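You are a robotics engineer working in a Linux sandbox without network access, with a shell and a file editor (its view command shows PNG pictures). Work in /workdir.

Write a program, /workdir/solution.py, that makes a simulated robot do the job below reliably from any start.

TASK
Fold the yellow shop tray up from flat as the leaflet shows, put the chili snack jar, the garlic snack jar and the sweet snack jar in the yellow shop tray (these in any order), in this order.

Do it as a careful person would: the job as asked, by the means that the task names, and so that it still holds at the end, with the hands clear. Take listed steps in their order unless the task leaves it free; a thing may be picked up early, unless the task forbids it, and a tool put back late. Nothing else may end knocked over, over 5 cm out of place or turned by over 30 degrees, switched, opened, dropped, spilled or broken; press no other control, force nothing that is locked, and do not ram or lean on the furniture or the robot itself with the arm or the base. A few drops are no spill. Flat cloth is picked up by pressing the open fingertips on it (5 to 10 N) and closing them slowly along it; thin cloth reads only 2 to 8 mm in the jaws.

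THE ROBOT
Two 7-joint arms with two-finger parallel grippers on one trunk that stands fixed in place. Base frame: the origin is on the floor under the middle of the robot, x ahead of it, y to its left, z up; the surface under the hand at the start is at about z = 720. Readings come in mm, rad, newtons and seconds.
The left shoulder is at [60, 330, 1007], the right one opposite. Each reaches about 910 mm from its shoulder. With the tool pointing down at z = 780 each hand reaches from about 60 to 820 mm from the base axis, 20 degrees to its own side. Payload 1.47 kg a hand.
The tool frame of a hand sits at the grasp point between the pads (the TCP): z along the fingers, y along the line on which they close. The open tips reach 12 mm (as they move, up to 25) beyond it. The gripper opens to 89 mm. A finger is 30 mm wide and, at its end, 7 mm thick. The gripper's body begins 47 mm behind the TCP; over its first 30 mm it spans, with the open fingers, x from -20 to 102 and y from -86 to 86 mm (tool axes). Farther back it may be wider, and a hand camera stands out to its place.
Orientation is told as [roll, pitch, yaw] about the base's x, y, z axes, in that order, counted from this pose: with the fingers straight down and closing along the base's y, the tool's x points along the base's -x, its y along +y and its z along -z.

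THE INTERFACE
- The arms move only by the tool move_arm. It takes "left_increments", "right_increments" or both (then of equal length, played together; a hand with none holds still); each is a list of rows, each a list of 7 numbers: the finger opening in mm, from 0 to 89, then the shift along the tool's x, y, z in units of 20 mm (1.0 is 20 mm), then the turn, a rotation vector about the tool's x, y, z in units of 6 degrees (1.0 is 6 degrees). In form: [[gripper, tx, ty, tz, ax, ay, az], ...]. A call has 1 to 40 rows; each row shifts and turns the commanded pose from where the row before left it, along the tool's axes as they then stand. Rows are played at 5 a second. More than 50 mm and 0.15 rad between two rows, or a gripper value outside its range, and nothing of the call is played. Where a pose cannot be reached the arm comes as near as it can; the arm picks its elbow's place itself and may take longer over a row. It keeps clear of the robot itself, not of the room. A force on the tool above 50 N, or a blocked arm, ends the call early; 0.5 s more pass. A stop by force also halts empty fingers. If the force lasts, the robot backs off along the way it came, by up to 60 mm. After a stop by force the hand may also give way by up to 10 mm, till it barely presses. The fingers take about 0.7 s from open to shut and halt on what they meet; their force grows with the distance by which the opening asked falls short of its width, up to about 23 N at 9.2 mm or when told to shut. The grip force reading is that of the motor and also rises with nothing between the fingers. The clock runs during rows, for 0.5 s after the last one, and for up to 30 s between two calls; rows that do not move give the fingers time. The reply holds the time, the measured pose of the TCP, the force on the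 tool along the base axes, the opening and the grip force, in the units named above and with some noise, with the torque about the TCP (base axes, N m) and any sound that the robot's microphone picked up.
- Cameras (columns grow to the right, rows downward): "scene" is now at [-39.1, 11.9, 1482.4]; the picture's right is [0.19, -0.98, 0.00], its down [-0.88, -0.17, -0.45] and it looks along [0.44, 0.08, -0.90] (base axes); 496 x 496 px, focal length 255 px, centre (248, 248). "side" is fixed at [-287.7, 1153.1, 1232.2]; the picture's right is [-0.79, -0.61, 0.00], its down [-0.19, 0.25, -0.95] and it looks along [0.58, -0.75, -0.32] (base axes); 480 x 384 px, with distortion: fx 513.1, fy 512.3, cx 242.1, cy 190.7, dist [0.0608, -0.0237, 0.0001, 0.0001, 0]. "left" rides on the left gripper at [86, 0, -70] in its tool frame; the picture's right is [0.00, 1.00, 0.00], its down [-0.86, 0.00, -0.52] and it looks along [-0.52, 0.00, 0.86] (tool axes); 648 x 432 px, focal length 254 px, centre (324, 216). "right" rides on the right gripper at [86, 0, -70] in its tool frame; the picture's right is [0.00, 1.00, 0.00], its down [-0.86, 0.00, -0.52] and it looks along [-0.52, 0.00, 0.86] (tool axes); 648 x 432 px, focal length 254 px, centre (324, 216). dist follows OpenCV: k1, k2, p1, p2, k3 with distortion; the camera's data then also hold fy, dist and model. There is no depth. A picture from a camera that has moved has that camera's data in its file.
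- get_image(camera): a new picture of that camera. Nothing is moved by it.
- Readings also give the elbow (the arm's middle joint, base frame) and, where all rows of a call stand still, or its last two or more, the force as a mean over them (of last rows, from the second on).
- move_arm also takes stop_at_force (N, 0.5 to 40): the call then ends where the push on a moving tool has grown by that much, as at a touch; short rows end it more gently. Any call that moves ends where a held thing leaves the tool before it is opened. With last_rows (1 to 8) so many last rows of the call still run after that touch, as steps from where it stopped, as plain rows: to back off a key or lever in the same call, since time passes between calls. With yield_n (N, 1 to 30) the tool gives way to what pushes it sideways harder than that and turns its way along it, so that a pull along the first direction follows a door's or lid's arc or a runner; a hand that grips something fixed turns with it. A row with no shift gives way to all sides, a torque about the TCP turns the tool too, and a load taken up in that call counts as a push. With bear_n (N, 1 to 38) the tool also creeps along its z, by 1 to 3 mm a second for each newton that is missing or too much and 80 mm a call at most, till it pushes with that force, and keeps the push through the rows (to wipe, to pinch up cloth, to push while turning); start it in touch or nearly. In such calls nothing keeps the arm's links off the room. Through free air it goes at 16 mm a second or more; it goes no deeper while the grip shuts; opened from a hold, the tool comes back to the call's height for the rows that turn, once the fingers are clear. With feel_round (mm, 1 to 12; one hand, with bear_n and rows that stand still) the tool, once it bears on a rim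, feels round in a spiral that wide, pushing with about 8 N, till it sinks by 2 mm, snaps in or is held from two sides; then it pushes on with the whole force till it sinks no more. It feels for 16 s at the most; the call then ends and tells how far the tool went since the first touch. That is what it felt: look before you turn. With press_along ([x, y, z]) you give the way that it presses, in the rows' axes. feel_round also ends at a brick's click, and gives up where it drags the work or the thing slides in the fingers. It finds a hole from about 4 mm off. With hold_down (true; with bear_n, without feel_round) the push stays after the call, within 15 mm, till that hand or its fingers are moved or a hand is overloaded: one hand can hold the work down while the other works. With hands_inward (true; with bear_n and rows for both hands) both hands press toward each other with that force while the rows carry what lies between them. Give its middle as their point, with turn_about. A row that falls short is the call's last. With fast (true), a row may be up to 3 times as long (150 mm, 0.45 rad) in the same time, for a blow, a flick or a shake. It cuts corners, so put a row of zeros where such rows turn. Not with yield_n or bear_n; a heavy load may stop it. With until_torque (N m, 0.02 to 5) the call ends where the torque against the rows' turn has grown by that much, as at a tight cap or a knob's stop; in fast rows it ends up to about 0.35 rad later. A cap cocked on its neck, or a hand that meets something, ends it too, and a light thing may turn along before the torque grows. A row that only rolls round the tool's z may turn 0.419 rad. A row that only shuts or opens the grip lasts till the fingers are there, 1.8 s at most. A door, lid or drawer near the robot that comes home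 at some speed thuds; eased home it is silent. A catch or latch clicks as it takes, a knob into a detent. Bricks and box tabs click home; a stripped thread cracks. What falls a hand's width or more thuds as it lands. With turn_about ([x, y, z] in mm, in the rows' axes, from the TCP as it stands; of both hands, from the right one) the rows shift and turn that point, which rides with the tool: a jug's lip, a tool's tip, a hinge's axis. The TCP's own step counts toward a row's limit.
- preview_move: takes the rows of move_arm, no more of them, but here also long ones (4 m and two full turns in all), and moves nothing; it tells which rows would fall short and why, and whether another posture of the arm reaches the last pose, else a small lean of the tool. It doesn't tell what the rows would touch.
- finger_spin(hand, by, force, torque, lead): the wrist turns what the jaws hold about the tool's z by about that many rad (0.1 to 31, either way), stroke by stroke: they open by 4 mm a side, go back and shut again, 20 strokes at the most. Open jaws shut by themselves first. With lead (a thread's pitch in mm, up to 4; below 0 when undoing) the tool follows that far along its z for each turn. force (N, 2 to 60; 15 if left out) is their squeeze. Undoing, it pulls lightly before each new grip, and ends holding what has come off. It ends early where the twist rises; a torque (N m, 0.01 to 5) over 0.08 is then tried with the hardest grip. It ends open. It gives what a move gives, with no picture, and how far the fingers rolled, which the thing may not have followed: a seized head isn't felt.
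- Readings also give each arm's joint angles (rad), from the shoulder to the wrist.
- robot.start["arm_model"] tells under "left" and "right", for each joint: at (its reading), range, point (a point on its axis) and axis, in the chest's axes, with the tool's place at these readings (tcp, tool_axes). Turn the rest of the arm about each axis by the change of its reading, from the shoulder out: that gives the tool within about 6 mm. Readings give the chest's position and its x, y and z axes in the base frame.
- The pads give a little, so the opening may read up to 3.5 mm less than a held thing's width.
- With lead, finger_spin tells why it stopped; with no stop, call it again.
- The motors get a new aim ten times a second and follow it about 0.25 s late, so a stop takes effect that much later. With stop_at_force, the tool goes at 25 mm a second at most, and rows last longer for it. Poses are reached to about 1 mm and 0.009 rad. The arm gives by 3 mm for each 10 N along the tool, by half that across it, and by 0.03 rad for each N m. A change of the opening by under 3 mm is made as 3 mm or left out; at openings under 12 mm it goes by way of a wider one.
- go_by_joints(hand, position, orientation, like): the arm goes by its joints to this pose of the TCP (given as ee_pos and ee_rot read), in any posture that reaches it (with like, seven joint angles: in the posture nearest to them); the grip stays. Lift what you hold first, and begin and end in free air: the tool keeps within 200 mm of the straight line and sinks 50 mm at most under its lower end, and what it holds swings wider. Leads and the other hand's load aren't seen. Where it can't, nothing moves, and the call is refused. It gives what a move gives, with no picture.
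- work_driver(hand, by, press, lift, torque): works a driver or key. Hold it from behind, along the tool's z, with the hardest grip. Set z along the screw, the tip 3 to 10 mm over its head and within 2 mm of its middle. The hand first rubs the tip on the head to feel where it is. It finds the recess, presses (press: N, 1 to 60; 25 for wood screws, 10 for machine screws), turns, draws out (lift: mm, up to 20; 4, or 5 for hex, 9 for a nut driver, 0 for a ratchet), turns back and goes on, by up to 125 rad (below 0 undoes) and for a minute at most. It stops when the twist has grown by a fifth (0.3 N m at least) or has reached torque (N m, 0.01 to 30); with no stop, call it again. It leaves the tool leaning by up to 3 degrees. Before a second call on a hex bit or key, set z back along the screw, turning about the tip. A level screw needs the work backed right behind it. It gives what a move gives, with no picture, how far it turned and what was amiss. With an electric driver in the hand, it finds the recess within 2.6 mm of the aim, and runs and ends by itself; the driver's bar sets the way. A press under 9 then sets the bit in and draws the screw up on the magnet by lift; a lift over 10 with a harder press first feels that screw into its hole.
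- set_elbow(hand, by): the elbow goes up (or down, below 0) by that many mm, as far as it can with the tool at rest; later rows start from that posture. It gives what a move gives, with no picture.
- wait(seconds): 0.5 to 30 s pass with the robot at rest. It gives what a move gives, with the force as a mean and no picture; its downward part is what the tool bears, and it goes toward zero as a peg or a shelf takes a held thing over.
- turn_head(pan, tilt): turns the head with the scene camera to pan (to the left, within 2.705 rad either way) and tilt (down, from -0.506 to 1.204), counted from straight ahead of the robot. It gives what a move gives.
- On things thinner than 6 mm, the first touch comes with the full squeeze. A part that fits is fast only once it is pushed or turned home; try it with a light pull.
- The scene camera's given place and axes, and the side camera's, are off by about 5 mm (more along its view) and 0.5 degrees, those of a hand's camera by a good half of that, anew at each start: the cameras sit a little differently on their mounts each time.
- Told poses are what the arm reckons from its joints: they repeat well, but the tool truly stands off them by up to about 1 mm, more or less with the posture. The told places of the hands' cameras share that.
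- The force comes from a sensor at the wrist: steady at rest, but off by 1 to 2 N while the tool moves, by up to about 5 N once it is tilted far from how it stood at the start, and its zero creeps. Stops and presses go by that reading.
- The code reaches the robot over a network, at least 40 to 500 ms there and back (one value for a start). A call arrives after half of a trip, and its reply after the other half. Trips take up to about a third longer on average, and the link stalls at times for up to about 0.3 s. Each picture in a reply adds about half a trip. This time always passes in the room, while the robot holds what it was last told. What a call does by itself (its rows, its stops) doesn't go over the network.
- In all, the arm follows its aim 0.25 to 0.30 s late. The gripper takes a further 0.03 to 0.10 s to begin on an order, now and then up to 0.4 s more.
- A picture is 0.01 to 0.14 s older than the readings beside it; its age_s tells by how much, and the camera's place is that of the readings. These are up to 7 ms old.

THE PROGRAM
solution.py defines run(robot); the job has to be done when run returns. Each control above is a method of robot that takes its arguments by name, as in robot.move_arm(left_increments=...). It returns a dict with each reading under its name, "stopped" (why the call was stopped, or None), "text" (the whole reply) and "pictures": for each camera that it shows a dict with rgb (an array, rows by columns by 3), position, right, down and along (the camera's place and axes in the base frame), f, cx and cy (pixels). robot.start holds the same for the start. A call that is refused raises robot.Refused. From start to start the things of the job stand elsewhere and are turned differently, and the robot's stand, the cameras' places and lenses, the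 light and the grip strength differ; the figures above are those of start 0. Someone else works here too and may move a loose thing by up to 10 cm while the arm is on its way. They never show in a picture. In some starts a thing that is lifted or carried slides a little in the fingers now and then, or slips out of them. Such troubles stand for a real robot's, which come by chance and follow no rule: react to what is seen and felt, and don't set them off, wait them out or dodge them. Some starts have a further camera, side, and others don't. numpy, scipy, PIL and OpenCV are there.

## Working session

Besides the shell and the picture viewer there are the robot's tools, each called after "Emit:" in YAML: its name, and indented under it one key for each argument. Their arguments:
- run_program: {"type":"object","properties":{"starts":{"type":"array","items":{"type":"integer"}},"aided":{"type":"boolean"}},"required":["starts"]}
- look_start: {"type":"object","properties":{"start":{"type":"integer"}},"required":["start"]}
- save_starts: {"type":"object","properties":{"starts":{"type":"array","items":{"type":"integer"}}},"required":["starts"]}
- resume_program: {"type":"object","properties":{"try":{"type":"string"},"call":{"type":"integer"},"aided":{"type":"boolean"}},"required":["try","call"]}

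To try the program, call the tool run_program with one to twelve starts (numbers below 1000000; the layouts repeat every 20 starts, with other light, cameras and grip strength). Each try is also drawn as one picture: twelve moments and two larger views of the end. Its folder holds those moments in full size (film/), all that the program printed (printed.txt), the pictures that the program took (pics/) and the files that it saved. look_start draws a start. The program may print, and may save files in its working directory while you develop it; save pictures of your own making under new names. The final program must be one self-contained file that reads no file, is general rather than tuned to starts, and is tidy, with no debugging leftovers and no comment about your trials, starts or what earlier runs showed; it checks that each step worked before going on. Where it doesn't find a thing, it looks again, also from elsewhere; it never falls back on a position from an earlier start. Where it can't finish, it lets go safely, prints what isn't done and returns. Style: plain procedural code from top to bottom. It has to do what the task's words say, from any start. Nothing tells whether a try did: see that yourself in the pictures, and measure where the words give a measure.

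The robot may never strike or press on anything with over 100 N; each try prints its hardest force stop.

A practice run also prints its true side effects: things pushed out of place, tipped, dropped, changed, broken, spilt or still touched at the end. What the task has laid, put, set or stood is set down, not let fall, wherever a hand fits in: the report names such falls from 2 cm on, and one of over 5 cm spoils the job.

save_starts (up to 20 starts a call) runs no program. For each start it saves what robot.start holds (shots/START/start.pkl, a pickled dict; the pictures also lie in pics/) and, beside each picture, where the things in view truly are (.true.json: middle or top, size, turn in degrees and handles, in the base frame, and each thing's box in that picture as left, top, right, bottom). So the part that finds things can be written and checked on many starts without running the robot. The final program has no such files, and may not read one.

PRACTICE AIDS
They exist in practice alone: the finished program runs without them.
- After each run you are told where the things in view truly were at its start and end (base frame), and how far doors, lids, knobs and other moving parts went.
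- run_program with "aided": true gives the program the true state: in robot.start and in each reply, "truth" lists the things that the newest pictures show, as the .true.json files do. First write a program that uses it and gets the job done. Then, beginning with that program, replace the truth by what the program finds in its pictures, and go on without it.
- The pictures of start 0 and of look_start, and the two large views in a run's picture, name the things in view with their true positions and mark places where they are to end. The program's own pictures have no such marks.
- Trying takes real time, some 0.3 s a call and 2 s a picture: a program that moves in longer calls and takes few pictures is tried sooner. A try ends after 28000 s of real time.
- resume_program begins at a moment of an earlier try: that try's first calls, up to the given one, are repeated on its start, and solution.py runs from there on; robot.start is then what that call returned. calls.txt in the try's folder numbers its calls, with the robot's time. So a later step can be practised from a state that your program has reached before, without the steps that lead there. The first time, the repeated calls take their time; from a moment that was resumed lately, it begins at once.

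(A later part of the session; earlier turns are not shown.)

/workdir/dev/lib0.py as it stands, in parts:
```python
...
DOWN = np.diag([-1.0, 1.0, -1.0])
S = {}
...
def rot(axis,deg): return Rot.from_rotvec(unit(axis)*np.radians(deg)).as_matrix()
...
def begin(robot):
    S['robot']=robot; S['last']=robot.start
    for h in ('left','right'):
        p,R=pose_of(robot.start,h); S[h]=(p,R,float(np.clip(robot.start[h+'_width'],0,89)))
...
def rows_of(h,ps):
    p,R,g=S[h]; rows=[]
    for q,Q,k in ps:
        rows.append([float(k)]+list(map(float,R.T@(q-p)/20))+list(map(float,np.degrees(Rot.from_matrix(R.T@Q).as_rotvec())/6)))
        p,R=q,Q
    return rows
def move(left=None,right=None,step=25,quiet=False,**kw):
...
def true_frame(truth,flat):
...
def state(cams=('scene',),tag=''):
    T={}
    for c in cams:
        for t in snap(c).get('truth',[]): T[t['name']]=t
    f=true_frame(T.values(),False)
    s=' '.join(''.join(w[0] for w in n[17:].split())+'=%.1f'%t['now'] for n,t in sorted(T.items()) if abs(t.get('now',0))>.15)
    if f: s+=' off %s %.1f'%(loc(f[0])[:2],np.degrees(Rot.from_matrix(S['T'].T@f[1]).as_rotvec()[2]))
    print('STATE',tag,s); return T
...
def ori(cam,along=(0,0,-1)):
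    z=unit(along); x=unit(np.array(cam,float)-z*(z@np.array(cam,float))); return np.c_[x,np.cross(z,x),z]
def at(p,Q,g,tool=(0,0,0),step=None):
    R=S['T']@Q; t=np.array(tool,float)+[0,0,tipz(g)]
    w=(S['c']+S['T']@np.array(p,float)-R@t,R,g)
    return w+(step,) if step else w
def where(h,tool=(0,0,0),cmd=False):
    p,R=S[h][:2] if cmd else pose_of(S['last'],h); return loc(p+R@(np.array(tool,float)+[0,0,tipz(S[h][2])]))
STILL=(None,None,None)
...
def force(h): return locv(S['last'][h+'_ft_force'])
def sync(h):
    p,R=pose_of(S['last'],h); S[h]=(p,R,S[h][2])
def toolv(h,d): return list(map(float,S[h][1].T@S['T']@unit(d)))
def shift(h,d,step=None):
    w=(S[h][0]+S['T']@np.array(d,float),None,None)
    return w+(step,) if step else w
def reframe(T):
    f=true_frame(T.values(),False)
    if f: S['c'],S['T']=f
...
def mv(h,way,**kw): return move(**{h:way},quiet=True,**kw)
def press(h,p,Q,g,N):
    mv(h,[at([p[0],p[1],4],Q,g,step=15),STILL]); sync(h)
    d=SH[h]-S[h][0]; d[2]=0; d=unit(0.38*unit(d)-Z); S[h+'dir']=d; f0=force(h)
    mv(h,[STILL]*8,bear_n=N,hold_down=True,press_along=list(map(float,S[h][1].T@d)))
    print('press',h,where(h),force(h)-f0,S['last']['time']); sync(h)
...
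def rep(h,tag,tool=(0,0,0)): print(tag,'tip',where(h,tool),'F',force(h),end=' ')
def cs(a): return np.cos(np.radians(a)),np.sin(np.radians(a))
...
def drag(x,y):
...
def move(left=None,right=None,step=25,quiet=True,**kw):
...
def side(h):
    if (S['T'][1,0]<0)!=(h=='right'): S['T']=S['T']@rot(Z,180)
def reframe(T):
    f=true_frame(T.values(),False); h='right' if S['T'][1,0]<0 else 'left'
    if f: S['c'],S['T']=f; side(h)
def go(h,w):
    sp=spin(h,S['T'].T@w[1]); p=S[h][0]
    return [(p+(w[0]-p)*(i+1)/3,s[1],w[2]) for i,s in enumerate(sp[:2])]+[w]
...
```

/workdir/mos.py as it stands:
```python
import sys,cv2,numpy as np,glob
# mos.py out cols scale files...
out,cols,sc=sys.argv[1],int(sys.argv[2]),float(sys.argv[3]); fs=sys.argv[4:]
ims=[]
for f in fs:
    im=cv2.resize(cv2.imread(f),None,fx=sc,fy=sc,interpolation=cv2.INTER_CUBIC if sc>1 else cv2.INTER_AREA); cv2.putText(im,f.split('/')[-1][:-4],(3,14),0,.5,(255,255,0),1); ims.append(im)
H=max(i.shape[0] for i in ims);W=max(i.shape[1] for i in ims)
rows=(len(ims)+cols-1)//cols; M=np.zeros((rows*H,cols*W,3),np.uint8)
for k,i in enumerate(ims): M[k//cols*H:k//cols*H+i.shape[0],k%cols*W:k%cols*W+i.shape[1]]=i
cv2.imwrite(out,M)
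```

Emit:
run_program:
  starts: [1]
  aided: true

```text
start 1: the program ran to its end; ended at 219 s after 59 calls; force stops 0; side effects: none; picture: runs/018_start1/film.png
truly, at the start (base frame, mm): yellow shop tray middle [503.0, 183.0, 721.0], turned -84.0 degrees; chili snack jar middle [553.0, -129.0, 758.0], turned -83.0 degrees; yellow shop tray inside top [507.0, 183.0, 723.0], turned -84.0 degrees; garlic snack jar middle [466.0, -139.0, 758.0], turned -83.0 degrees; sweet snack jar middle [378.0, -150.0, 758.0], turned -83.0 degrees; jar board middle [466.0, -139.0, 726.0], turned -83.0 degrees; yellow shop tray right inner wall middle [522.0, -11.0, 721.0], turned to -0.0 degrees (shut 90.0, open 0.0); yellow shop tray right wall top middle [519.0, 19.0, 721.0], turned to -0.0 degrees (shut 90.0, open 0.0); yellow shop tray front wall middle [421.0, 175.0, 721.0], turned to -0.0 degrees (shut 90.0, open 0.0); yellow shop tray right front ear middle [435.0, 46.0, 721.0], turned to 0.0 degrees (shut 90.0, open 0.0); yellow shop tray left front ear middle [409.0, 304.0, 721.0], turned to -0.0 degrees (shut 90.0, open 0.0); yellow shop tray right outer wall middle [516.0, 48.0, 721.0], turned to 0.0 degrees (shut 90.0, open 0.0); yellow shop tray left outer wall middle [490.0, 317.0, 721.0], turned to 0.0 degrees (shut 90.0, open 0.0); yellow shop tray left wall top middle [487.0, 347.0, 721.0], turned to -0.0 degrees (shut 90.0, open 0.0); yellow shop tray back wall middle [586.0, 191.0, 721.0], turned to -0.0 degrees (shut 90.0, open 0.0); yellow shop tray left inner wall middle [485.0, 376.0, 721.0], turned to -0.0 degrees (shut 90.0, open 0.0)
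truly, at the end (base frame, mm): yellow shop tray middle [400.0, 208.0, 721.0], turned -85.0 degrees; chili snack jar middle [553.0, -129.0, 758.0], turned -83.0 degrees; yellow shop tray inside top [404.0, 208.0, 723.0], turned -85.0 degrees; garlic snack jar middle [466.0, -139.0, 758.0], turned -83.0 degrees; sweet snack jar middle [378.0, -150.0, 758.0], turned -83.0 degrees; yellow shop tray back wall middle [483.0, 215.0, 722.0], turned to 0.0 degrees (shut 90.0, open 0.0); yellow shop tray front wall middle [317.0, 200.0, 722.0], turned to 0.8 degrees (shut 90.0, open 0.0); yellow shop tray left back ear middle [469.0, 344.0, 722.0], turned to 0.0 degrees (shut 90.0, open 0.0); yellow shop tray right front ear middle [331.0, 71.0, 722.0], turned to 0.0 degrees (shut 90.0, open 0.0); yellow shop tray right outer wall middle [413.0, 73.0, 722.0], turned to 0.0 degrees (shut 90.0, open 0.0); yellow shop tray right wall top middle [415.0, 43.0, 722.0], turned to -0.0 degrees (shut 90.0, open 0.0); yellow shop tray right back ear middle [493.0, 86.0, 722.0], turned to 0.0 degrees (shut 90.0, open 0.0); yellow shop tray left outer wall middle [387.0, 342.0, 722.0], turned to 0.1 degrees (shut 90.0, open 0.0); yellow shop tray right inner wall middle [418.0, 14.0, 722.0], turned to -0.0 degrees (shut 90.0, open 0.0); yellow shop tray left front ear middle [306.0, 329.0, 722.0], turned to 0.1 degrees (shut 90.0, open 0.0); yellow shop tray left wall top middle [384.0, 372.0, 722.0], turned to -0.0 degrees (shut 90.0, open 0.0)
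truly, parts that move: yellow shop tray right inner wall turns from 90 (shut) to 0 (open) degrees: -0 at the start, -0 to -0 on the way, -0 at the end; yellow shop tray right wall top turns from 90 (shut) to 0 (open) degrees: -0 at the start, -0 to -0 on the way, -0 at the end; yellow shop tray front wall turns from 90 (shut) to 0 (open) degrees: -0 at the start, -0 to 1 on the way, 0.8 at the end; yellow shop tray right front ear turns from 90 (shut) to 0 (open) degrees: 0 at the start, 0 to 0 on the way, 0 at the end; yellow shop tray left front ear turns from 90 (shut) to 0 (open) degrees: -0 at the start, -0 to 0.1 on the way, 0.1 at the end; yellow shop tray right outer wall turns from 90 (shut) to 0 (open) degrees: 0 at the start, 0 to 0 on the way, 0 at the end; yellow shop tray left outer wall turns from 90 (shut) to 0 (open) degrees: 0 at the start, 0 to 0.1 on the way, 0.1 at the end; yellow shop tray left wall top turns from 90 (shut) to 0 (open) degrees: -0 at the start, -0 to -0 on the way, -0 at the end
[1.1 0.6 2.8] [-0.5 -3.3 11. ]
[ -36.1 -100.7    0.3] [0.9 3.1 7.4]
  NOTE ['stopped in row 3 (left hand): the held thing left the tool; the commanded pose is now the measured one']
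STATE   off [ 6.  12.4] 1.3
press left [-39.8  37.1   2.5] [-1.1 -3.5 34.8] 22.1
STATE   off [0.  0.2] 0.0
table tip [  64.7 -116.7    1. ] F [ 0.5 -0.  -0.1] [   4.8 -120.5    0.9]
in tip [  64.6 -108.4    0.5] F [  2.9 -10.5   3.8] 27.6
  NOTE ["right hand out of reach, approached as far as the arm can: row 1 (row 1: the arm would meet the robot's body; short by 1.0 mm and 0.035 rad)"]
two tip [   4.6 -112.1    0.2] F [  4.9 -11.6   5.1] STATE  fw=0.6 off [0.4 0.6] 0.3
up tip [  7.5 -92.   22.4] F [ 0.6  0.7 -0.2] STATE  fw=1.0 off [1.3 3.6] 1.9
  NOTE ['right hand out of reach, approached as far as the arm can: row 5 (row 5: the arm would meet the other arm; short by 4.0 mm and 0.0 rad)']
133 tip [  4.6 -93.8  28.9] F [ 0.1  0.1 -0.1] STATE  fw=1.0 off [1.3 3.6] 1.9
[ 0.2  0.3 -0.2]
[0.3 0.3 0.1]
[0.1 0.2 0. ]
  NOTE ['right hand out of reach, approached as far as the arm can: row 6 (row 6: the arm would meet the other arm; short by 4.0 mm and 0.07 rad)']
STATE  fw=1.0 off [1.5 3.8] 1.6
  NOTE ['right hand out of reach, approached as far as the arm can: row 2 (row 2: the arm would meet the other arm; short by 9.0 mm and 0.0 rad)']
release [-40.6  38.3   2.3] [-1.9 -0.9 29.4]
release [-42.1  30.9  10.9] [0.  0.  0.2]
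STATE  fw=1.0 off [ 0.7 -2.4] 1.4
press right [-34.6  50.8   2.9] [0.3 0.2 1.4] 78.2
STATE  fw=1.0 off [ 2.7 -2.1] 179.5
table tip [  64.3 -115.8    0.3] F [ 0.1 -0.1  1.3] [   4.5 -119.9    0.3]
in tip [  66.1 -106.     2.6] F [ 2.  -8.7 -0.1] 83.7
  NOTE ['the left wrist leant on something, up to 15 N']
two tip [   6.6 -103.9    3.7] F [  2.1 -13.8   0.2] STATE  bw=2.6 fw=0.9 off [3.2 4.9] -177.1
up tip [  6.2 -70.7  22.5] F [ 0.6 -0.3  0.5] STATE  fw=0.9 off [3.2 5.1] -176.9
133 tip [  5.  -28.8  34. ] F [-0.2 -1.4 -0.2] STATE  fw=0.9 off [3.4 4.7] -177.0
[-0.2 -1.4 -0.4]
[-0.1 -1.4 -0.5]
[-0.1 -1.3 -0.5]
STATE  fw=0.8 off [7.1 2.7] -177.1
release [-35.7  51.1   1.7] [-6.5  2.1 31.8]
  NOTE ['stopped in row 7 (right hand): the held thing left the tool; the commanded pose is now the measured one']
release [-40.   53.3  29.1] [-0.4  0.2 -0.2]
STATE  fw=0.8 off [1.9 7.1] -176.7
STATE  fw=0.8 off [0. 0.] -180.0
```

```bash
cd /workdir && ls runs/018_start1/film; python3 mos.py v/a.png 3 1 $(ls runs/018_start1/film/* | sed -n '2,3p;6,7p;12,13p'); python3 -c "
import pickle,json
d=pickle.load(open('shots/1/start.pkl','rb')); print(json.dumps(d['arm_model'])); print([k for k in d])
for s in range(20): print(s,list(pickle.load(open(f'shots/{s}/start.pkl','rb'))['pictures']),end=' ')"
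```

```text
00_0s.png
01_12s.png
02_18s.png
03_30s.png
04_54s.png
05_70s.png
06_76s.png
07_88s.png
08_125s.png
09_186s.png
10_196s.png
11_219s.png
{"left": {"at": [0.65345, -0.38764, -0.27245, 2.14222, -0.10385, 1.37514, -2.72044], "range": [[-3.05433, 3.05433], [-2.02458, 2.05949], [-3.05433, 3.05433], [-0.05236, 3.15905], [-3.05433, 3.05433], [-1.65806, 3.10669], [-3.05433, 3.05433]], "point": [[60.0, 330.0, 0.0], [60.0, 330.0, 0.0], [-27.9, 397.3, 271.3], [17.8, 380.1, 290.4], [341.5, 244.1, 299.4], [341.5, 244.1, 299.4], [410.9, 213.1, 202.4]], "axis": [[0.0, 0.0, -1.0], [0.608, 0.794, 0.0], [0.3001, -0.2298, -0.9258], [0.3877, 0.9162, -0.1017], [-0.8954, 0.4005, 0.1945], [0.4083, 0.9129, -0.0001], [0.0001, 0.0001, 1.0]], "slides": [false, false, false, false, false, false, false], "tcp": [410.8, 213.1, 52.6], "tool_axes": [[-1.0, -0.0005, 0.0001], [-0.0005, 1.0, -0.0001], [-0.0001, -0.0001, -1.0]]}, "right": {"at": [0.82188, -0.15394, -0.31713, 2.05321, -0.05044, 1.23465, -2.61782], "range": [[-3.05433, 3.05433], [-2.02458, 2.05949], [-3.05433, 3.05433], [-0.05236, 3.15905], [-3.05433, 3.05433], [-1.65806, 3.10669], [-3.05433, 3.05433]], "point": [[60.0, -330.0, 0.0], [60.0, -330.0, 0.0], [29.4, -362.9, 289.5], [75.0, -337.9, 297.2], [378.9, -166.5, 257.4], [378.9, -166.5, 257.4], [444.6, -128.4, 160.5]], "axis": [[0.0, 0.0, 1.0], [-0.7324, 0.6809, 0.0], [-0.1044, -0.1123, 0.9882], [-0.486, 0.8726, 0.0478], [0.8171, 0.4731, -0.3295], [-0.501, 0.8654, 0.0002], [0.0002, 0.0004, -1.0]], "slides": [false, false, false, false, false, false, false], "tcp": [444.7, -128.3, 10.7], "tool_axes": [[-1.0, -0.001, -0.0002], [-0.001, 1.0, 0.0004], [0.0002, 0.0004, -1.0]]}}
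['stopped', 'text', 'time', 'left_ee_pos', 'left_ee_rot', 'left_ft_force', 'left_wrist_torque', 'left_width', 'left_gripper_force', 'left_joint angles', 'left_elbow', 'right_ee_pos', 'right_ee_rot', 'right_ft_force', 'right_wrist_torque', 'right_width', 'right_gripper_force', 'right_joint angles', 'right_elbow', 'chest position', 'chest axes', 'head pan, tilt', 'pictures', 'arm_model']
0 ['scene', 'right', 'left', 'side'] 1 ['scene', 'right', 'left', 'side'] 2 ['scene', 'right', 'left', 'side'] 3 ['scene', 'right', 'left', 'side'] 4 ['scene', 'right', 'left', 'side'] 5 ['scene', 'right', 'left', 'side'] 6 ['scene', 'right', 'left', 'side'] 7 ['scene', 'right', 'left', 'side'] 8 ['scene', 'right', 'left', 'side'] 9 ['scene', 'right', 'left', 'side'] 10 ['scene', 'right', 'left', 'side'] 11 ['scene', 'right', 'left', 'side'] 12 ['scene', 'right', 'left', 'side'] 13 ['scene', 'right', 'left', 'side'] 14 ['scene', 'right', 'left', 'side'] 15 ['scene', 'right', 'left', 'side'] 16 ['scene', 'right', 'left', 'side'] 17 ['scene', 'right', 'left', 'side'] 18 ['scene', 'right', 'left', 'side'] 19 ['scene', 'right', 'left', 'side'] 
```

View /workdir/v/a.png

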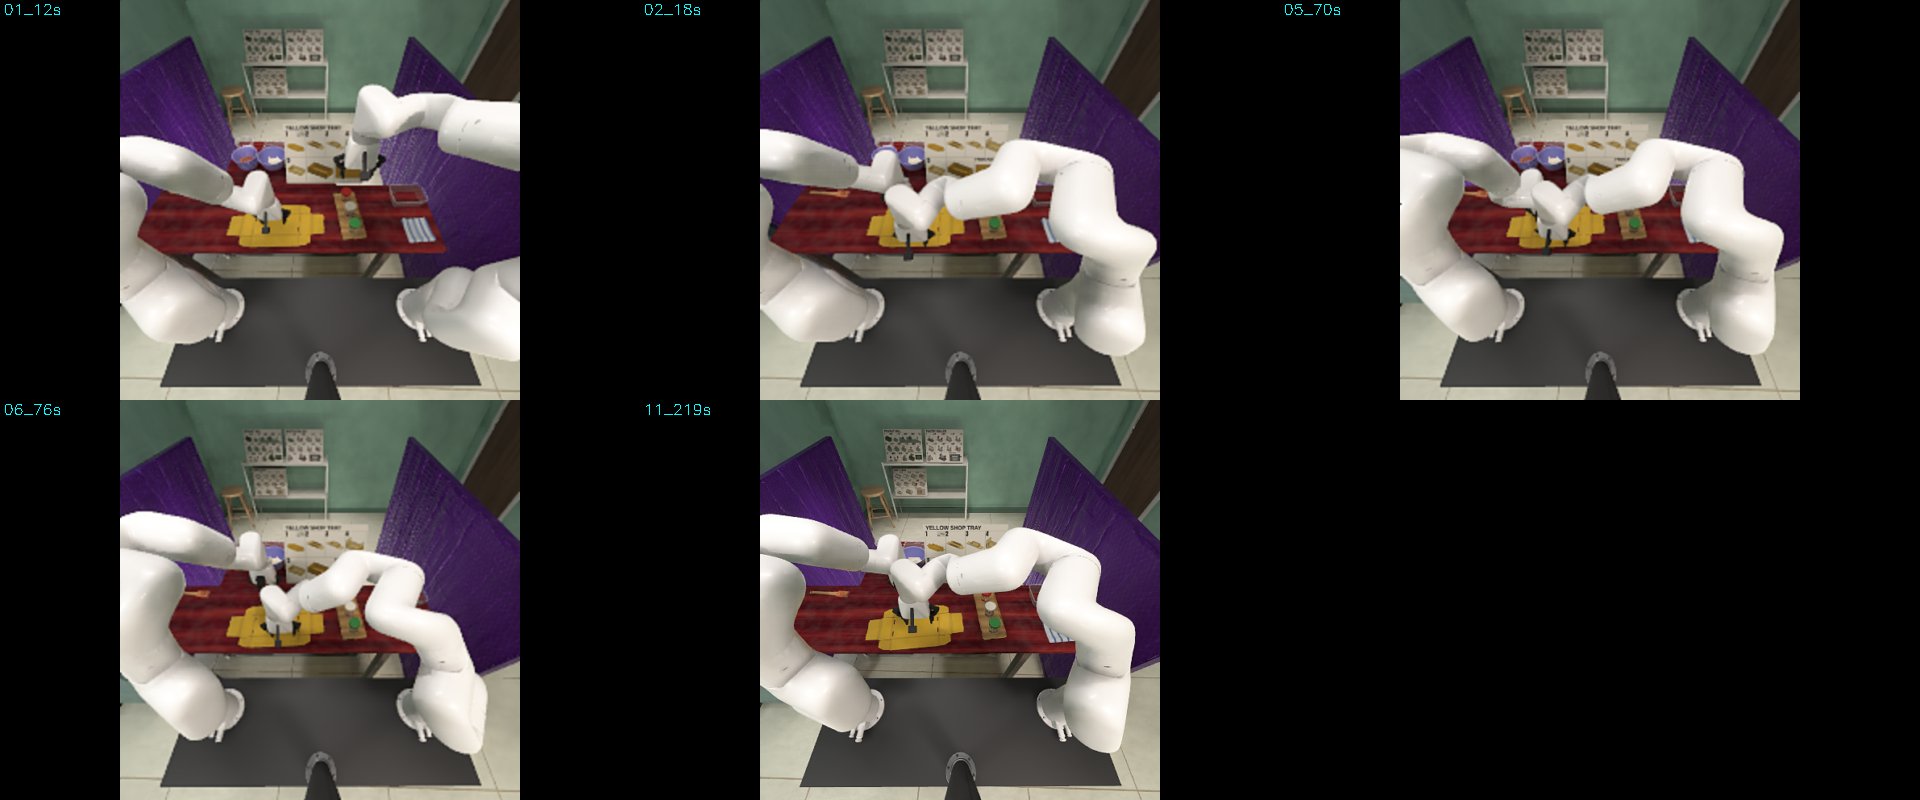

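View /workdir/start0/pics/000_side.png

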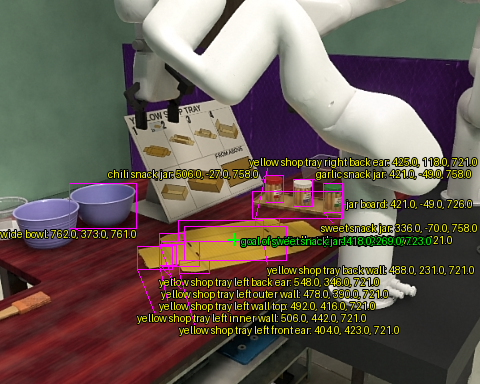

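```bash
cd /workdir && cat >> dev/lib0.py <<'E'
def preview(**W):
    n=max(map(len,W.values())); a={}
    for h,w in W.items(): a[h+'_increments']=rows_of(h,[x[:3] for x in w+[w[-1]]*(n-len(w))])
    return S['robot'].preview_move(**a)
E
cat > dev/e18.py <<'E'
import time
def run(robot):
    begin(robot)
    S['c'],S['T']=np.array([430,200,720.]),rot(Z,-90)
    first=True
    for ln,QL,gl in (('L+v',ori(Y),89),('L-v',ori(-Y),89),('L-u',ori(-X),60)):
        mv('left',go('left',at([-40,0,60],QL,gl))+[at([-40,0,10],QL,gl)])
        print(ln,S['last']['left_elbow'])
        for rn,QR,g in (('R-v',ori(-Y),56),('R+v',ori(Y),56),('R-v0',ori(-Y),0),('R-u0',ori(-X),0)):
            mv('right',go('right',at([230,0,120],QR,g)))
            out=[]
            for a in (-90,-60,-30,0,30,60,90):
                c,s=cs(a); t=time.time()
                r=preview(right=[at([-40+260*cs(a/2)[0],220*cs(a/2)[1],60],QR,g),at([-40+250*c,195*s,50],QR,g),at([-40,0,10],QR,g)])
                if first: print(r,time.time()-t); first=False
                out.append('%d:%s'%(a,[(m[0],m[1][-4:],m[2]) for m in re.findall(r'row (\d+): ([^;]*); short by ([\d.]+)',r['text'])]))
            print(ln,rn,' '.join(out).replace("'",''))
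        mv('right',go('right',at([330,0,200],ori(-Y),g)))
E
cat dev/lib0.py dev/e18.py > solution.py
```

```text
(no output)
```

Emit:
run_program:
  starts: [1]
  aided: true

```text
start 1: the program ran to its end; ended at 85 s after 102 calls; force stops 0; side effects: none; picture: runs/019_start1/film.png
truly, at the start (base frame, mm): yellow shop tray middle [503.0, 183.0, 721.0], turned -84.0 degrees; chili snack jar middle [553.0, -129.0, 758.0], turned -83.0 degrees; yellow shop tray inside top [507.0, 183.0, 723.0], turned -84.0 degrees; garlic snack jar middle [466.0, -139.0, 758.0], turned -83.0 degrees; sweet snack jar middle [378.0, -150.0, 758.0], turned -83.0 degrees; jar board middle [466.0, -139.0, 726.0], turned -83.0 degrees; yellow shop tray right inner wall middle [522.0, -11.0, 721.0], turned to -0.0 degrees (shut 90.0, open 0.0); yellow shop tray right wall top middle [519.0, 19.0, 721.0], turned to -0.0 degrees (shut 90.0, open 0.0); yellow shop tray front wall middle [421.0, 175.0, 721.0], turned to -0.0 degrees (shut 90.0, open 0.0); yellow shop tray right front ear middle [435.0, 46.0, 721.0], turned to 0.0 degrees (shut 90.0, open 0.0); yellow shop tray left front ear middle [409.0, 304.0, 721.0], turned to -0.0 degrees (shut 90.0, open 0.0); yellow shop tray right outer wall middle [516.0, 48.0, 721.0], turned to 0.0 degrees (shut 90.0, open 0.0); yellow shop tray left outer wall middle [490.0, 317.0, 721.0], turned to 0.0 degrees (shut 90.0, open 0.0); yellow shop tray left wall top middle [487.0, 347.0, 721.0], turned to -0.0 degrees (shut 90.0, open 0.0); yellow shop tray back wall middle [586.0, 191.0, 721.0], turned to -0.0 degrees (shut 90.0, open 0.0); yellow shop tray left inner wall middle [485.0, 376.0, 721.0], turned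 to -0.0 degrees (shut 90.0, open 0.0)
truly, at the end (base frame, mm): yellow shop tray middle [504.0, 183.0, 721.0], turned -84.0 degrees; chili snack jar middle [553.0, -129.0, 758.0], turned -83.0 degrees; yellow shop tray inside top [508.0, 183.0, 723.0], turned -84.0 degrees; garlic snack jar middle [466.0, -139.0, 758.0], turned -83.0 degrees; sweet snack jar middle [378.0, -150.0, 758.0], turned -83.0 degrees; yellow shop tray front wall middle [421.0, 174.0, 722.0], turned to 0.0 degrees (shut 90.0, open 0.0); yellow shop tray left front ear middle [409.0, 303.0, 722.0], turned to 0.0 degrees (shut 90.0, open 0.0); yellow shop tray left outer wall middle [490.0, 317.0, 722.0], turned to 0.0 degrees (shut 90.0, open 0.0); yellow shop tray left wall top middle [487.0, 347.0, 722.0], turned to -0.0 degrees (shut 90.0, open 0.0); yellow shop tray left inner wall middle [484.0, 376.0, 722.0], turned to -0.0 degrees (shut 90.0, open 0.0); yellow shop tray left back ear middle [572.0, 320.0, 722.0], turned to 0.0 degrees (shut 90.0, open 0.0); yellow shop tray back wall middle [586.0, 191.0, 721.0], turned to -0.0 degrees (shut 90.0, open 0.0); yellow shop tray right front ear middle [435.0, 45.0, 722.0], turned to 0.0 degrees (shut 90.0, open 0.0); yellow shop tray right outer wall middle [517.0, 48.0, 722.0], turned to 0.0 degrees (shut 90.0, open 0.0); jar board middle [466.0, -139.0, 726.0], turned -83.0 degrees; yellow shop tray right wall top middle [520.0, 19.0, 722.0], turned to 0.0 degrees (shut 90.0, open 0.0)
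truly, parts that move: yellow shop tray right inner wall turns from 90 (shut) to 0 (open) degrees: -0 at the start, -0 to -0 on the way, 0 at the end; yellow shop tray right wall top turns from 90 (shut) to 0 (open) degrees: -0 at the start, -0 to -0 on the way, 0 at the end; yellow shop tray front wall turns from 90 (shut) to 0 (open) degrees: -0 at the start, -0 to -0 on the way, 0 at the end; yellow shop tray right front ear turns from 90 (shut) to 0 (open) degrees: 0 at the start, 0 to 0 on the way, 0 at the end; yellow shop tray left front ear turns from 90 (shut) to 0 (open) degrees: -0 at the start, -0 to -0 on the way, 0 at the end; yellow shop tray right outer wall turns from 90 (shut) to 0 (open) degrees: 0 at the start, 0 to 0 on the way, 0 at the end; yellow shop tray left outer wall turns from 90 (shut) to 0 (open) degrees: 0 at the start, 0 to 0 on the way, 0 at the end; yellow shop tray left wall top turns from 90 (shut) to 0 (open) degrees: -0 at the start, -0 to -0 on the way, -0 at the end
721.0], 'handles': [[524.0, -29.0, 721.0]], 'moves': 'turns', 'axis': [-1.0, -0.1, 0.0], 'pivot': [520.0, 15.0, 721.0], 'now': -0.0, 'shut_open': [90.0, 0.0]}, {'name': 'yellow shop tray right wall top', 'centre': [519.0, 19.0, 721.0], 'moves': 'turns', 'axis': [-1.0, -0.1, 0.0], 'pivot': [519.0, 22.0, 721.0], 'now': -0.0, 'shut_open': [90.0, 0.0]}, {'name': 'jar board', 'centre': [466.0, -139.0, 726.0], 'size': [110.0, 270.0, 12.0], 'yaw': -83.0, 'tilt': 0, 'foot_top_z': [720.0, 732.0]}], 'pictures': {}} 0.46958255767822266
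L+v R-v -90:[(3,  arm, 160.0)] -60:[(3,  arm, 132.0)] -30:[(3,  arm, 87.0)] 0:[(3,  arm, 82.0)] 30:[(3,  arm, 81.0)] 60:[(3,  arm, 86.0)] 90:[(2, ched, 95.0)]
L+v R+v -90:[(3,  arm, 160.0)] -60:[(3,  arm, 132.0)] -30:[(3,  arm, 104.0)] 0:[(3,  arm, 95.0)] 30:[(3,  arm, 90.0)] 60:[(3,  arm, 90.0)] 90:[(2, ched, 95.0)]
L+v R-v0 -90:[(3,  arm, 160.0)] -60:[(3,  arm, 132.0)] -30:[(3,  arm, 89.0)] 0:[(3,  arm, 83.0)] 30:[(3,  arm, 84.0)] 60:[(3,  arm, 86.0)] 90:[(2, ched, 96.0)]
L+v R-u0 -90:[(3,  arm, 160.0)] -60:[(3,  arm, 132.0)] -30:[(3,  arm, 89.0)] 0:[(3,  arm, 80.0)] 30:[(3,  arm, 81.0)] 60:[(3,  arm, 87.0)] 90:[(2, ched, 95.0)]
L-v [175.8, 324.2, 1281.1]
L-v R-v -90:[(3,  arm, 163.0)] -60:[(3,  arm, 115.0)] -30:[(3,  arm, 84.0)] 0:[(3,  arm, 82.0)] 30:[(3,  arm, 83.0)] 60:[(3,  arm, 86.0)] 90:[(2, ched, 95.0)]
L-v R+v -90:[(3,  arm, 163.0)] -60:[(3,  arm, 115.0)] -30:[(3,  arm, 99.0)] 0:[(3,  arm, 95.0)] 30:[(3,  arm, 92.0)] 60:[(3,  arm, 91.0)] 90:[(2, ched, 95.0)]
L-v R-v0 -90:[(3,  arm, 163.0)] -60:[(3,  arm, 115.0)] -30:[(3,  arm, 84.0)] 0:[(3,  arm, 83.0)] 30:[(3,  arm, 84.0)] 60:[(3,  arm, 86.0)] 90:[(2, ched, 96.0)]
L-v R-u0 -90:[(3,  arm, 163.0)] -60:[(3,  arm, 115.0)] -30:[(3,  arm, 84.0)] 0:[(3,  arm, 80.0)] 30:[(3,  arm, 81.0)] 60:[(3,  arm, 88.0)] 90:[(2, ched, 96.0)]
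L-u [162.0, 300.1, 1285.0]
L-u R-v -90:[(3,  arm, 159.0)] -60:[(3,  arm, 136.0)] -30:[(3,  arm, 90.0)] 0:[(3,  arm, 80.0)] 30:[(3,  arm, 80.0)] 60:[(3,  arm, 90.0)] 90:[(2, ched, 96.0)]
L-u R+v -90:[(3,  arm, 159.0)] -60:[(3,  arm, 136.0)] -30:[(3,  arm, 99.0)] 0:[(3,  arm, 95.0)] 30:[(3,  arm, 90.0)] 60:[(3,  arm, 95.0)] 90:[(2, ched, 95.0)]
L-u R-v0 -90:[(3,  arm, 159.0)] -60:[(3,  arm, 136.0)] -30:[(3,  arm, 90.0)] 0:[(3,  arm, 80.0)] 30:[(3,  arm, 80.0)] 60:[(3,  arm, 90.0)] 90:[(2, ched, 96.0)]
L-u R-u0 -90:[(3,  arm, 159.0)] -60:[(3,  arm, 136.0)] -30:[(3,  arm, 90.0)] 0:[(3,  arm, 80.0)] 30:[(3,  arm, 80.0)] 60:[(3,  arm, 92.0)] 90:[(2, ched, 95.0)]
```

```bash
cd /workdir && cat >> dev/lib0.py <<'E'
def release(h,up=30):
    for i in range(5):
        f=force(h)
        if f[2]<2.5: break
        mv(h,[shift(h,[.35*f[0],.35*f[1],0]-S['T'].T@S[h+'dir']*(.3*f[2]+1),4),STILL]); print('release',where(h),force(h))
    sync(h); mv(h,[shift(h,[0,0,up],15)]); sync(h)
def wall(s,N=14,wait=30,top=133):
    h,o='left','right'; side('right')
    u=62; g=30; Q=rot(X,2*s)@ori(s*Y); tool=(-15,0,0); hp=(100,-46 if s>0 else 36)
    move(**{o:go(o,at([170,0,110],ori(-s*Y),89)),h:go(h,at([-90,0,110],Q,g))})
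    move(**{o:[at([*hp,70],ori(-s*Y),89)],h:[at([0,s*120,90],Q,g,tool),at([u,s*120,50],Q,g,tool)]})
    press(o,hp,ori(-s*Y),89,32); reframe(state((o,)))
    for k,(up,n) in enumerate(((20,N),(28,9))):
        mv(h,[at([u,s*116,where(h,tool)[2]],Q,g,tool),at([u,s*115,4],Q,g,tool,20),STILL]); sync(h)
        if k: state((h,))
        mv(h,[shift(h,[0,0,-9],1)],stop_at_force=1.5); rep(h,'table',tool); print()
        mv(h,[STILL]*4,bear_n=n,press_along=toolv(h,-s*Y)); rep(h,'in',tool); print(S['last']['time'])
        mv(h,[shift(h,[0,-s*(53-np.sqrt(53**2-w*w)),w],4) for w in np.linspace(0,up,9)[1:]]+[STILL]*(4-4*k),bear_n=n,press_along=toolv(h,-s*Y)); rep(h,'up',tool); state((h,)); sync(h)
    def edge(a,r=53): c,n=cs(a); return [u,s*(56.5+r*c+1.5*n),1.5+r*n-1.5*c]
    def wp(a):
        R=rot(X,-s*np.clip((a-25)*.5,0,24))@Q
        return at(edge(a),R,g,(-15,0,-np.clip(a/5-3,0,10)),6) if a<=70 else at(edge(a,43),R,g,tool,6)
    mv(h,[wp(a) for a in np.linspace(40,top,10)]+[STILL]*2); rep(h,top,tool); state((h,))
    for k in range(3): S['last']=S['robot'].wait(seconds=wait/3); print(force(h))
    mv(h,[wp(a) for a in np.linspace(top,55,7)]+[STILL]*2); state((h,))
    mv(h,[shift(h,[0,s*5,40]),at([-60,s*90,100],Q,g)]); release(o,90); reframe(state((o,h)))
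E
cat > dev/e17.py <<'E'
def run(robot):
    begin(robot)
    S['c'],S['T']=true_frame(robot.start['truth'],True)
    drag(395,210)
    wall(1,wait=30)
    wall(-1,wait=90)
    robot.wait(seconds=20); state(('left','right'))
E
cat dev/lib0.py dev/e17.py > solution.py
```

```text
(no output)
```

Emit:
run_program:
  starts: [1]
  aided: true

```text
start 1: the program ran to its end; ended at 253 s after 73 calls; force stops 0; side effects: none; picture: runs/020_start1/film.png
truly, at the start (base frame, mm): yellow shop tray middle [503.0, 183.0, 721.0], turned -84.0 degrees; chili snack jar middle [553.0, -129.0, 758.0], turned -83.0 degrees; yellow shop tray inside top [507.0, 183.0, 723.0], turned -84.0 degrees; garlic snack jar middle [466.0, -139.0, 758.0], turned -83.0 degrees; sweet snack jar middle [378.0, -150.0, 758.0], turned -83.0 degrees; jar board middle [466.0, -139.0, 726.0], turned -83.0 degrees; yellow shop tray right inner wall middle [522.0, -11.0, 721.0], turned to -0.0 degrees (shut 90.0, open 0.0); yellow shop tray right wall top middle [519.0, 19.0, 721.0], turned to -0.0 degrees (shut 90.0, open 0.0); yellow shop tray front wall middle [421.0, 175.0, 721.0], turned to -0.0 degrees (shut 90.0, open 0.0); yellow shop tray right front ear middle [435.0, 46.0, 721.0], turned to 0.0 degrees (shut 90.0, open 0.0); yellow shop tray left front ear middle [409.0, 304.0, 721.0], turned to -0.0 degrees (shut 90.0, open 0.0); yellow shop tray right outer wall middle [516.0, 48.0, 721.0], turned to 0.0 degrees (shut 90.0, open 0.0); yellow shop tray left outer wall middle [490.0, 317.0, 721.0], turned to 0.0 degrees (shut 90.0, open 0.0); yellow shop tray left wall top middle [487.0, 347.0, 721.0], turned to -0.0 degrees (shut 90.0, open 0.0);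 yellow shop tray back wall middle [586.0, 191.0, 721.0], turned to -0.0 degrees (shut 90.0, open 0.0); yellow shop tray left inner wall middle [485.0, 376.0, 721.0], turned to -0.0 degrees (shut 90.0, open 0.0)
truly, at the end (base frame, mm): yellow shop tray middle [410.0, 205.0, 721.0], turned -89.0 degrees; chili snack jar middle [553.0, -129.0, 758.0], turned -83.0 degrees; yellow shop tray inside top [414.0, 205.0, 723.0], turned -89.0 degrees; garlic snack jar middle [466.0, -139.0, 758.0], turned -83.0 degrees; sweet snack jar middle [378.0, -150.0, 758.0], turned -83.0 degrees; yellow shop tray right outer wall middle [412.0, 70.0, 722.0], turned to 0.0 degrees (shut 90.0, open 0.0); yellow shop tray right back ear middle [493.0, 76.0, 723.0], turned to 0.1 degrees (shut 90.0, open 0.0); yellow shop tray right wall top middle [412.0, 40.0, 722.0], turned to 0.4 degrees (shut 90.0, open 0.0); yellow shop tray front wall middle [327.0, 204.0, 722.0], turned to 1.4 degrees (shut 90.0, open 0.0); yellow shop tray right inner wall middle [413.0, 11.0, 722.0], turned to -0.0 degrees (shut 90.0, open 0.0); yellow shop tray left front ear middle [327.0, 333.0, 722.0], turned to 0.0 degrees (shut 90.0, open 0.0); yellow shop tray back wall middle [493.0, 206.0, 723.0], turned to 4.1 degrees (shut 90.0, open 0.0); yellow shop tray right front ear middle [330.0, 74.0, 722.0], turned to -0.0 degrees (shut 90.0, open 0.0); yellow shop tray left outer wall middle [408.0, 340.0, 722.0], turned to 0.0 degrees (shut 90.0, open 0.0); yellow shop tray left wall top middle [408.0, 370.0, 722.0], turned to -0.0 degrees (shut 90.0, open 0.0); yellow shop tray left inner wall middle [407.0, 399.0, 722.0], turned to 0.0 degrees (shut 90.0, open 0.0)
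truly, parts that move: yellow shop tray right inner wall turns from 90 (shut) to 0 (open) degrees: -0 at the start, -0 to -0 on the way, -0 at the end; yellow shop tray right wall top turns from 90 (shut) to 0 (open) degrees: -0 at the start, -0 to 0.4 on the way, 0.4 at the end; yellow shop tray front wall turns from 90 (shut) to 0 (open) degrees: -0 at the start, -0 to 16.2 on the way, 1.4 at the end; yellow shop tray right front ear turns from 90 (shut) to 0 (open) degrees: 0 at the start, -0.1 to 0 on the way, -0 at the end; yellow shop tray left front ear turns from 90 (shut) to 0 (open) degrees: -0 at the start, -0 to 0.1 on the way, 0 at the end; yellow shop tray right outer wall turns from 90 (shut) to 0 (open) degrees: 0 at the start, 0 to 0 on the way, 0 at the end; yellow shop tray left outer wall turns from 90 (shut) to 0 (open) degrees: 0 at the start, 0 to 0.1 on the way, 0 at the end; yellow shop tray left wall top turns from 90 (shut) to 0 (open) degrees: -0 at the start, -0 to -0 on the way, -0 at the end
[1.1 0.6 2.8] [-0.5 -3.3 11. ]
[ -36.1 -100.7    0.3] [0.9 3.1 7.4]
  NOTE ['stopped in row 3 (left hand): the held thing left the tool; the commanded pose is now the measured one']
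STATE   off [ 6.  12.4] 1.3
press right [ 99.6 -45.8   2.7] [ 4.2 -2.7 36.2] 24.4
STATE   off [0. 0.] 0.0
table tip [ 63.5 113.3   0.4] F [-0.2  0.   0.2] 
in tip [ 62.1 109.    3.9] F [-1.7 12.7 -0.3] 29.1
up tip [ 61.3 104.2  24. ] F [-1.7 13.4 -0.7] STATE  bw=22.1 fw=1.4 rwt=0.2 off [-0.4 -1.2] 0.3
STATE  fw=0.4 rwt=0.2 off [-0.4 -1.2] 0.3
table tip [ 63.9 106.5   3.5] F [-0.6  0.2  2.3] 
in tip [64.2 95.4  3.7] F [0.7 1.  2.1] 36.3
  NOTE ['the left wrist leant on something, up to 26 N']
up tip [57.5 64.7 32.4] F [-0.2  0.1  0.2] STATE  bw=4.0 rwt=0.2 off [-0.6 -1.4] 0.3
  NOTE ['the left wrist leant on something, up to 25 N']
133 tip [68. 22. 33.] F [ 0.1  1.6 -0.6] STATE  bw=4.1 rwt=0.2 off [-0.6 -1.2] 0.3
[ 0.3  1.6 -0.5]
[ 0.2  1.4 -0.5]
[ 0.2  1.4 -0.3]
STATE  bw=4.1 rwt=0.2 off [-0.6 -1. ] 0.5
release [101.  -46.1   2.8] [ 0.7  1.  17.1]
release [101.1 -46.1   2.9] [0.  0.3 9.4]
release [101.6 -46.4   3. ] [0.3 0.5 3.3]
release [102.4 -46.6   3.6] [0.6 0.3 0.6]
STATE  bw=4.1 rwt=0.2 off [ 1.  -1.4] 0.4
press right [100.3  36.2   2.7] [ 2.  -2.8 35.5] 103.7
STATE  bw=4.1 rwt=0.3 off [-0.6  0.2] -0.1
table tip [  66.6 -121.4    0.6] F [-0.3  0.4  0.1] 
in tip [  65.  -108.7    0.1] F [  1.2 -12.3   5.7] 109.3
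up tip [  62.4 -102.7   15.7] F [ -1.3 -13.7  -2.3] STATE  bw=4.1 fw=16.2 rwt=0.4 off [-1.4  5.6] -1.0
STATE  bw=4.1 fw=0.9 rwt=0.4 off [-1.4  5.6] -1.0
table tip [  66.7 -106.6    0.5] F [-0.2  0.2  0.2] 
in tip [  66.  -105.3    0.4] F [ 1.4 -9.5  3.5] 117.8
up tip [ 66.2 -85.5  28.1] F [-0.1  0.   0. ] STATE  bw=4.1 fw=1.4 rwt=0.4 off [-1.6  5.6] -1.0
133 tip [ 61.9 -28.4  34.4] F [-0.3 -0.6  0.7] STATE  bw=4.1 fw=1.4 rwt=0.4 off [-1.6  5.6] -1.0
[-0.5 -0.7  0.7]
[-0.4 -0.7  0.8]
[-0.5 -0.9  0.8]
STATE  bw=4.1 fw=1.4 rwt=0.4 off [-1.9  5.3] -0.8
release [102.2  39.    2.2] [-0.1  2.3 17.1]
release [101.6  38.8   2.5] [-0.6  2.3 10.1]
release [101.3  38.4   2.6] [-0.6  1.2  5.4]
release [101.2  38.3   3. ] [ 0.3 -0.4  3.4]
release [101.9  38.4   3.5] [0.3 0.3 1.5]
STATE  bw=4.1 fw=1.4 rwt=0.4 off [-1.3  4. ] -0.9
STATE  bw=4.1 fw=1.4 rwt=0.4 off [0. 0.] 0.0
```

```bash
cd /workdir && cat >> dev/lib0.py <<'E'
def drag(x,y,yaw=0):
    h='left'; Q=ori(-Y)
    mv(h,go(h,at([0,0,90],Q,89))); mv(h,[at([0,0,4],Q,89,step=15),STILL]); sync(h)
    mv(h,[STILL]*3,bear_n=10); print(where(h),force(h))
    p=S[h][0]
    mv(h,[([p[0],max(y,p[1]),p[2]],None,None,12),([x,y,p[2]],rot(Z,yaw)@DOWN,None,12),STILL],bear_n=10); print(where(h),force(h))
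    mv(h,[shift(h,[0,0,90],15),STILL]); sync(h)
    S['c']=np.array([x,y,720.]); S['T']=rot(Z,yaw-90)
    reframe(state(('left',)))
def wall(s,N=9,wait=30,top=133):
    h,o='left','right'; side('right')
    u=65; g=44; Q=rot(X,2*s)@ori(s*Y); tool=(-15,0,0); one=(-15,24*s,0); two=(-15,-24*s,0); hp=(100,-46 if s>0 else 36)
    move(**{o:go(o,at([170,0,110],ori(-s*Y),89)),h:go(h,at([-90,0,110],Q,g))})
    move(**{o:[at([*hp,70],ori(-s*Y),89)],h:[at([0,s*120,90],Q,g,tool),at([u,s*120,50],Q,g,tool)]})
    press(o,hp,ori(-s*Y),89,32); reframe(state((o,)))
    Qa=rot(Z,-5*s)@Q; Qr=rot(Y,-11)@Q
    mv(h,[at([u+24,s*115,4],Qa,g,one,20),STILL]); sync(h)
    mv(h,[shift(h,[0,0,-9],1)],stop_at_force=1.5); rep(h,'table',one); print(where(h,two))
    mv(h,[STILL]*4,bear_n=N,press_along=toolv(h,-s*Y)); rep(h,'in',one); print(S['last']['time'])
    e=where(h,one,True); a=e+[0,-.6*s,9.2]; b=a+rot(Y,-11)@np.array([-48,0,0])
    mv(h,[at(a,rot(Z,-5*s)@Qr,g,one,1.5),at(a,Qr,g,one,1)]); rep(h,'one',one); state((h,))
    mv(h,[at(b,rot(Z,6*s)@Qr,g,two,1),at(b,rot(Z,6*s)@Q,g,two,2),at(b,Q,g,two,1.5)]); rep(h,'two',two); state((h,))
    def edge(a,r=53): c,n=cs(a); return [u,e[1]+s*(r*c+1.5*n-53),1.5+r*n-1.5*c]
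    def wp(a):
        R=rot(X,-s*np.clip((a-20)*.5,0,24))@Q
        return at(edge(a),R,g,(-15,0,-8),6) if a<=70 else at(edge(a,44),R,g,tool,6)
    mv(h,[wp(a) for a in (14,19,24,30)]); rep(h,'30',tool); state((h,))
    mv(h,[wp(a) for a in np.linspace(40,top,10)]+[STILL]*2); rep(h,top,tool); state((h,))
    if np.linalg.norm(force(h))<4: raise SystemExit
    for k in range(3): S['last']=S['robot'].wait(seconds=wait/3); print(force(h))
    mv(h,[wp(a) for a in np.linspace(top,50,7)]+[STILL]*2); state((h,))
    mv(h,[shift(h,[0,s*5,40]),at([-60,s*90,100],Q,g),STILL]); sync(h); release(o,90); reframe(state((o,h)))
E
cat > dev/e17.py <<'E'
def run(robot):
    begin(robot)
    S['c'],S['T']=true_frame(robot.start['truth'],True)
    drag(395,210,8)
    wall(1,wait=30)
    wall(-1,wait=90)
    robot.wait(seconds=20); state(('left','right'))
E
cat dev/lib0.py dev/e17.py > solution.py
```

```text
(no output)
```

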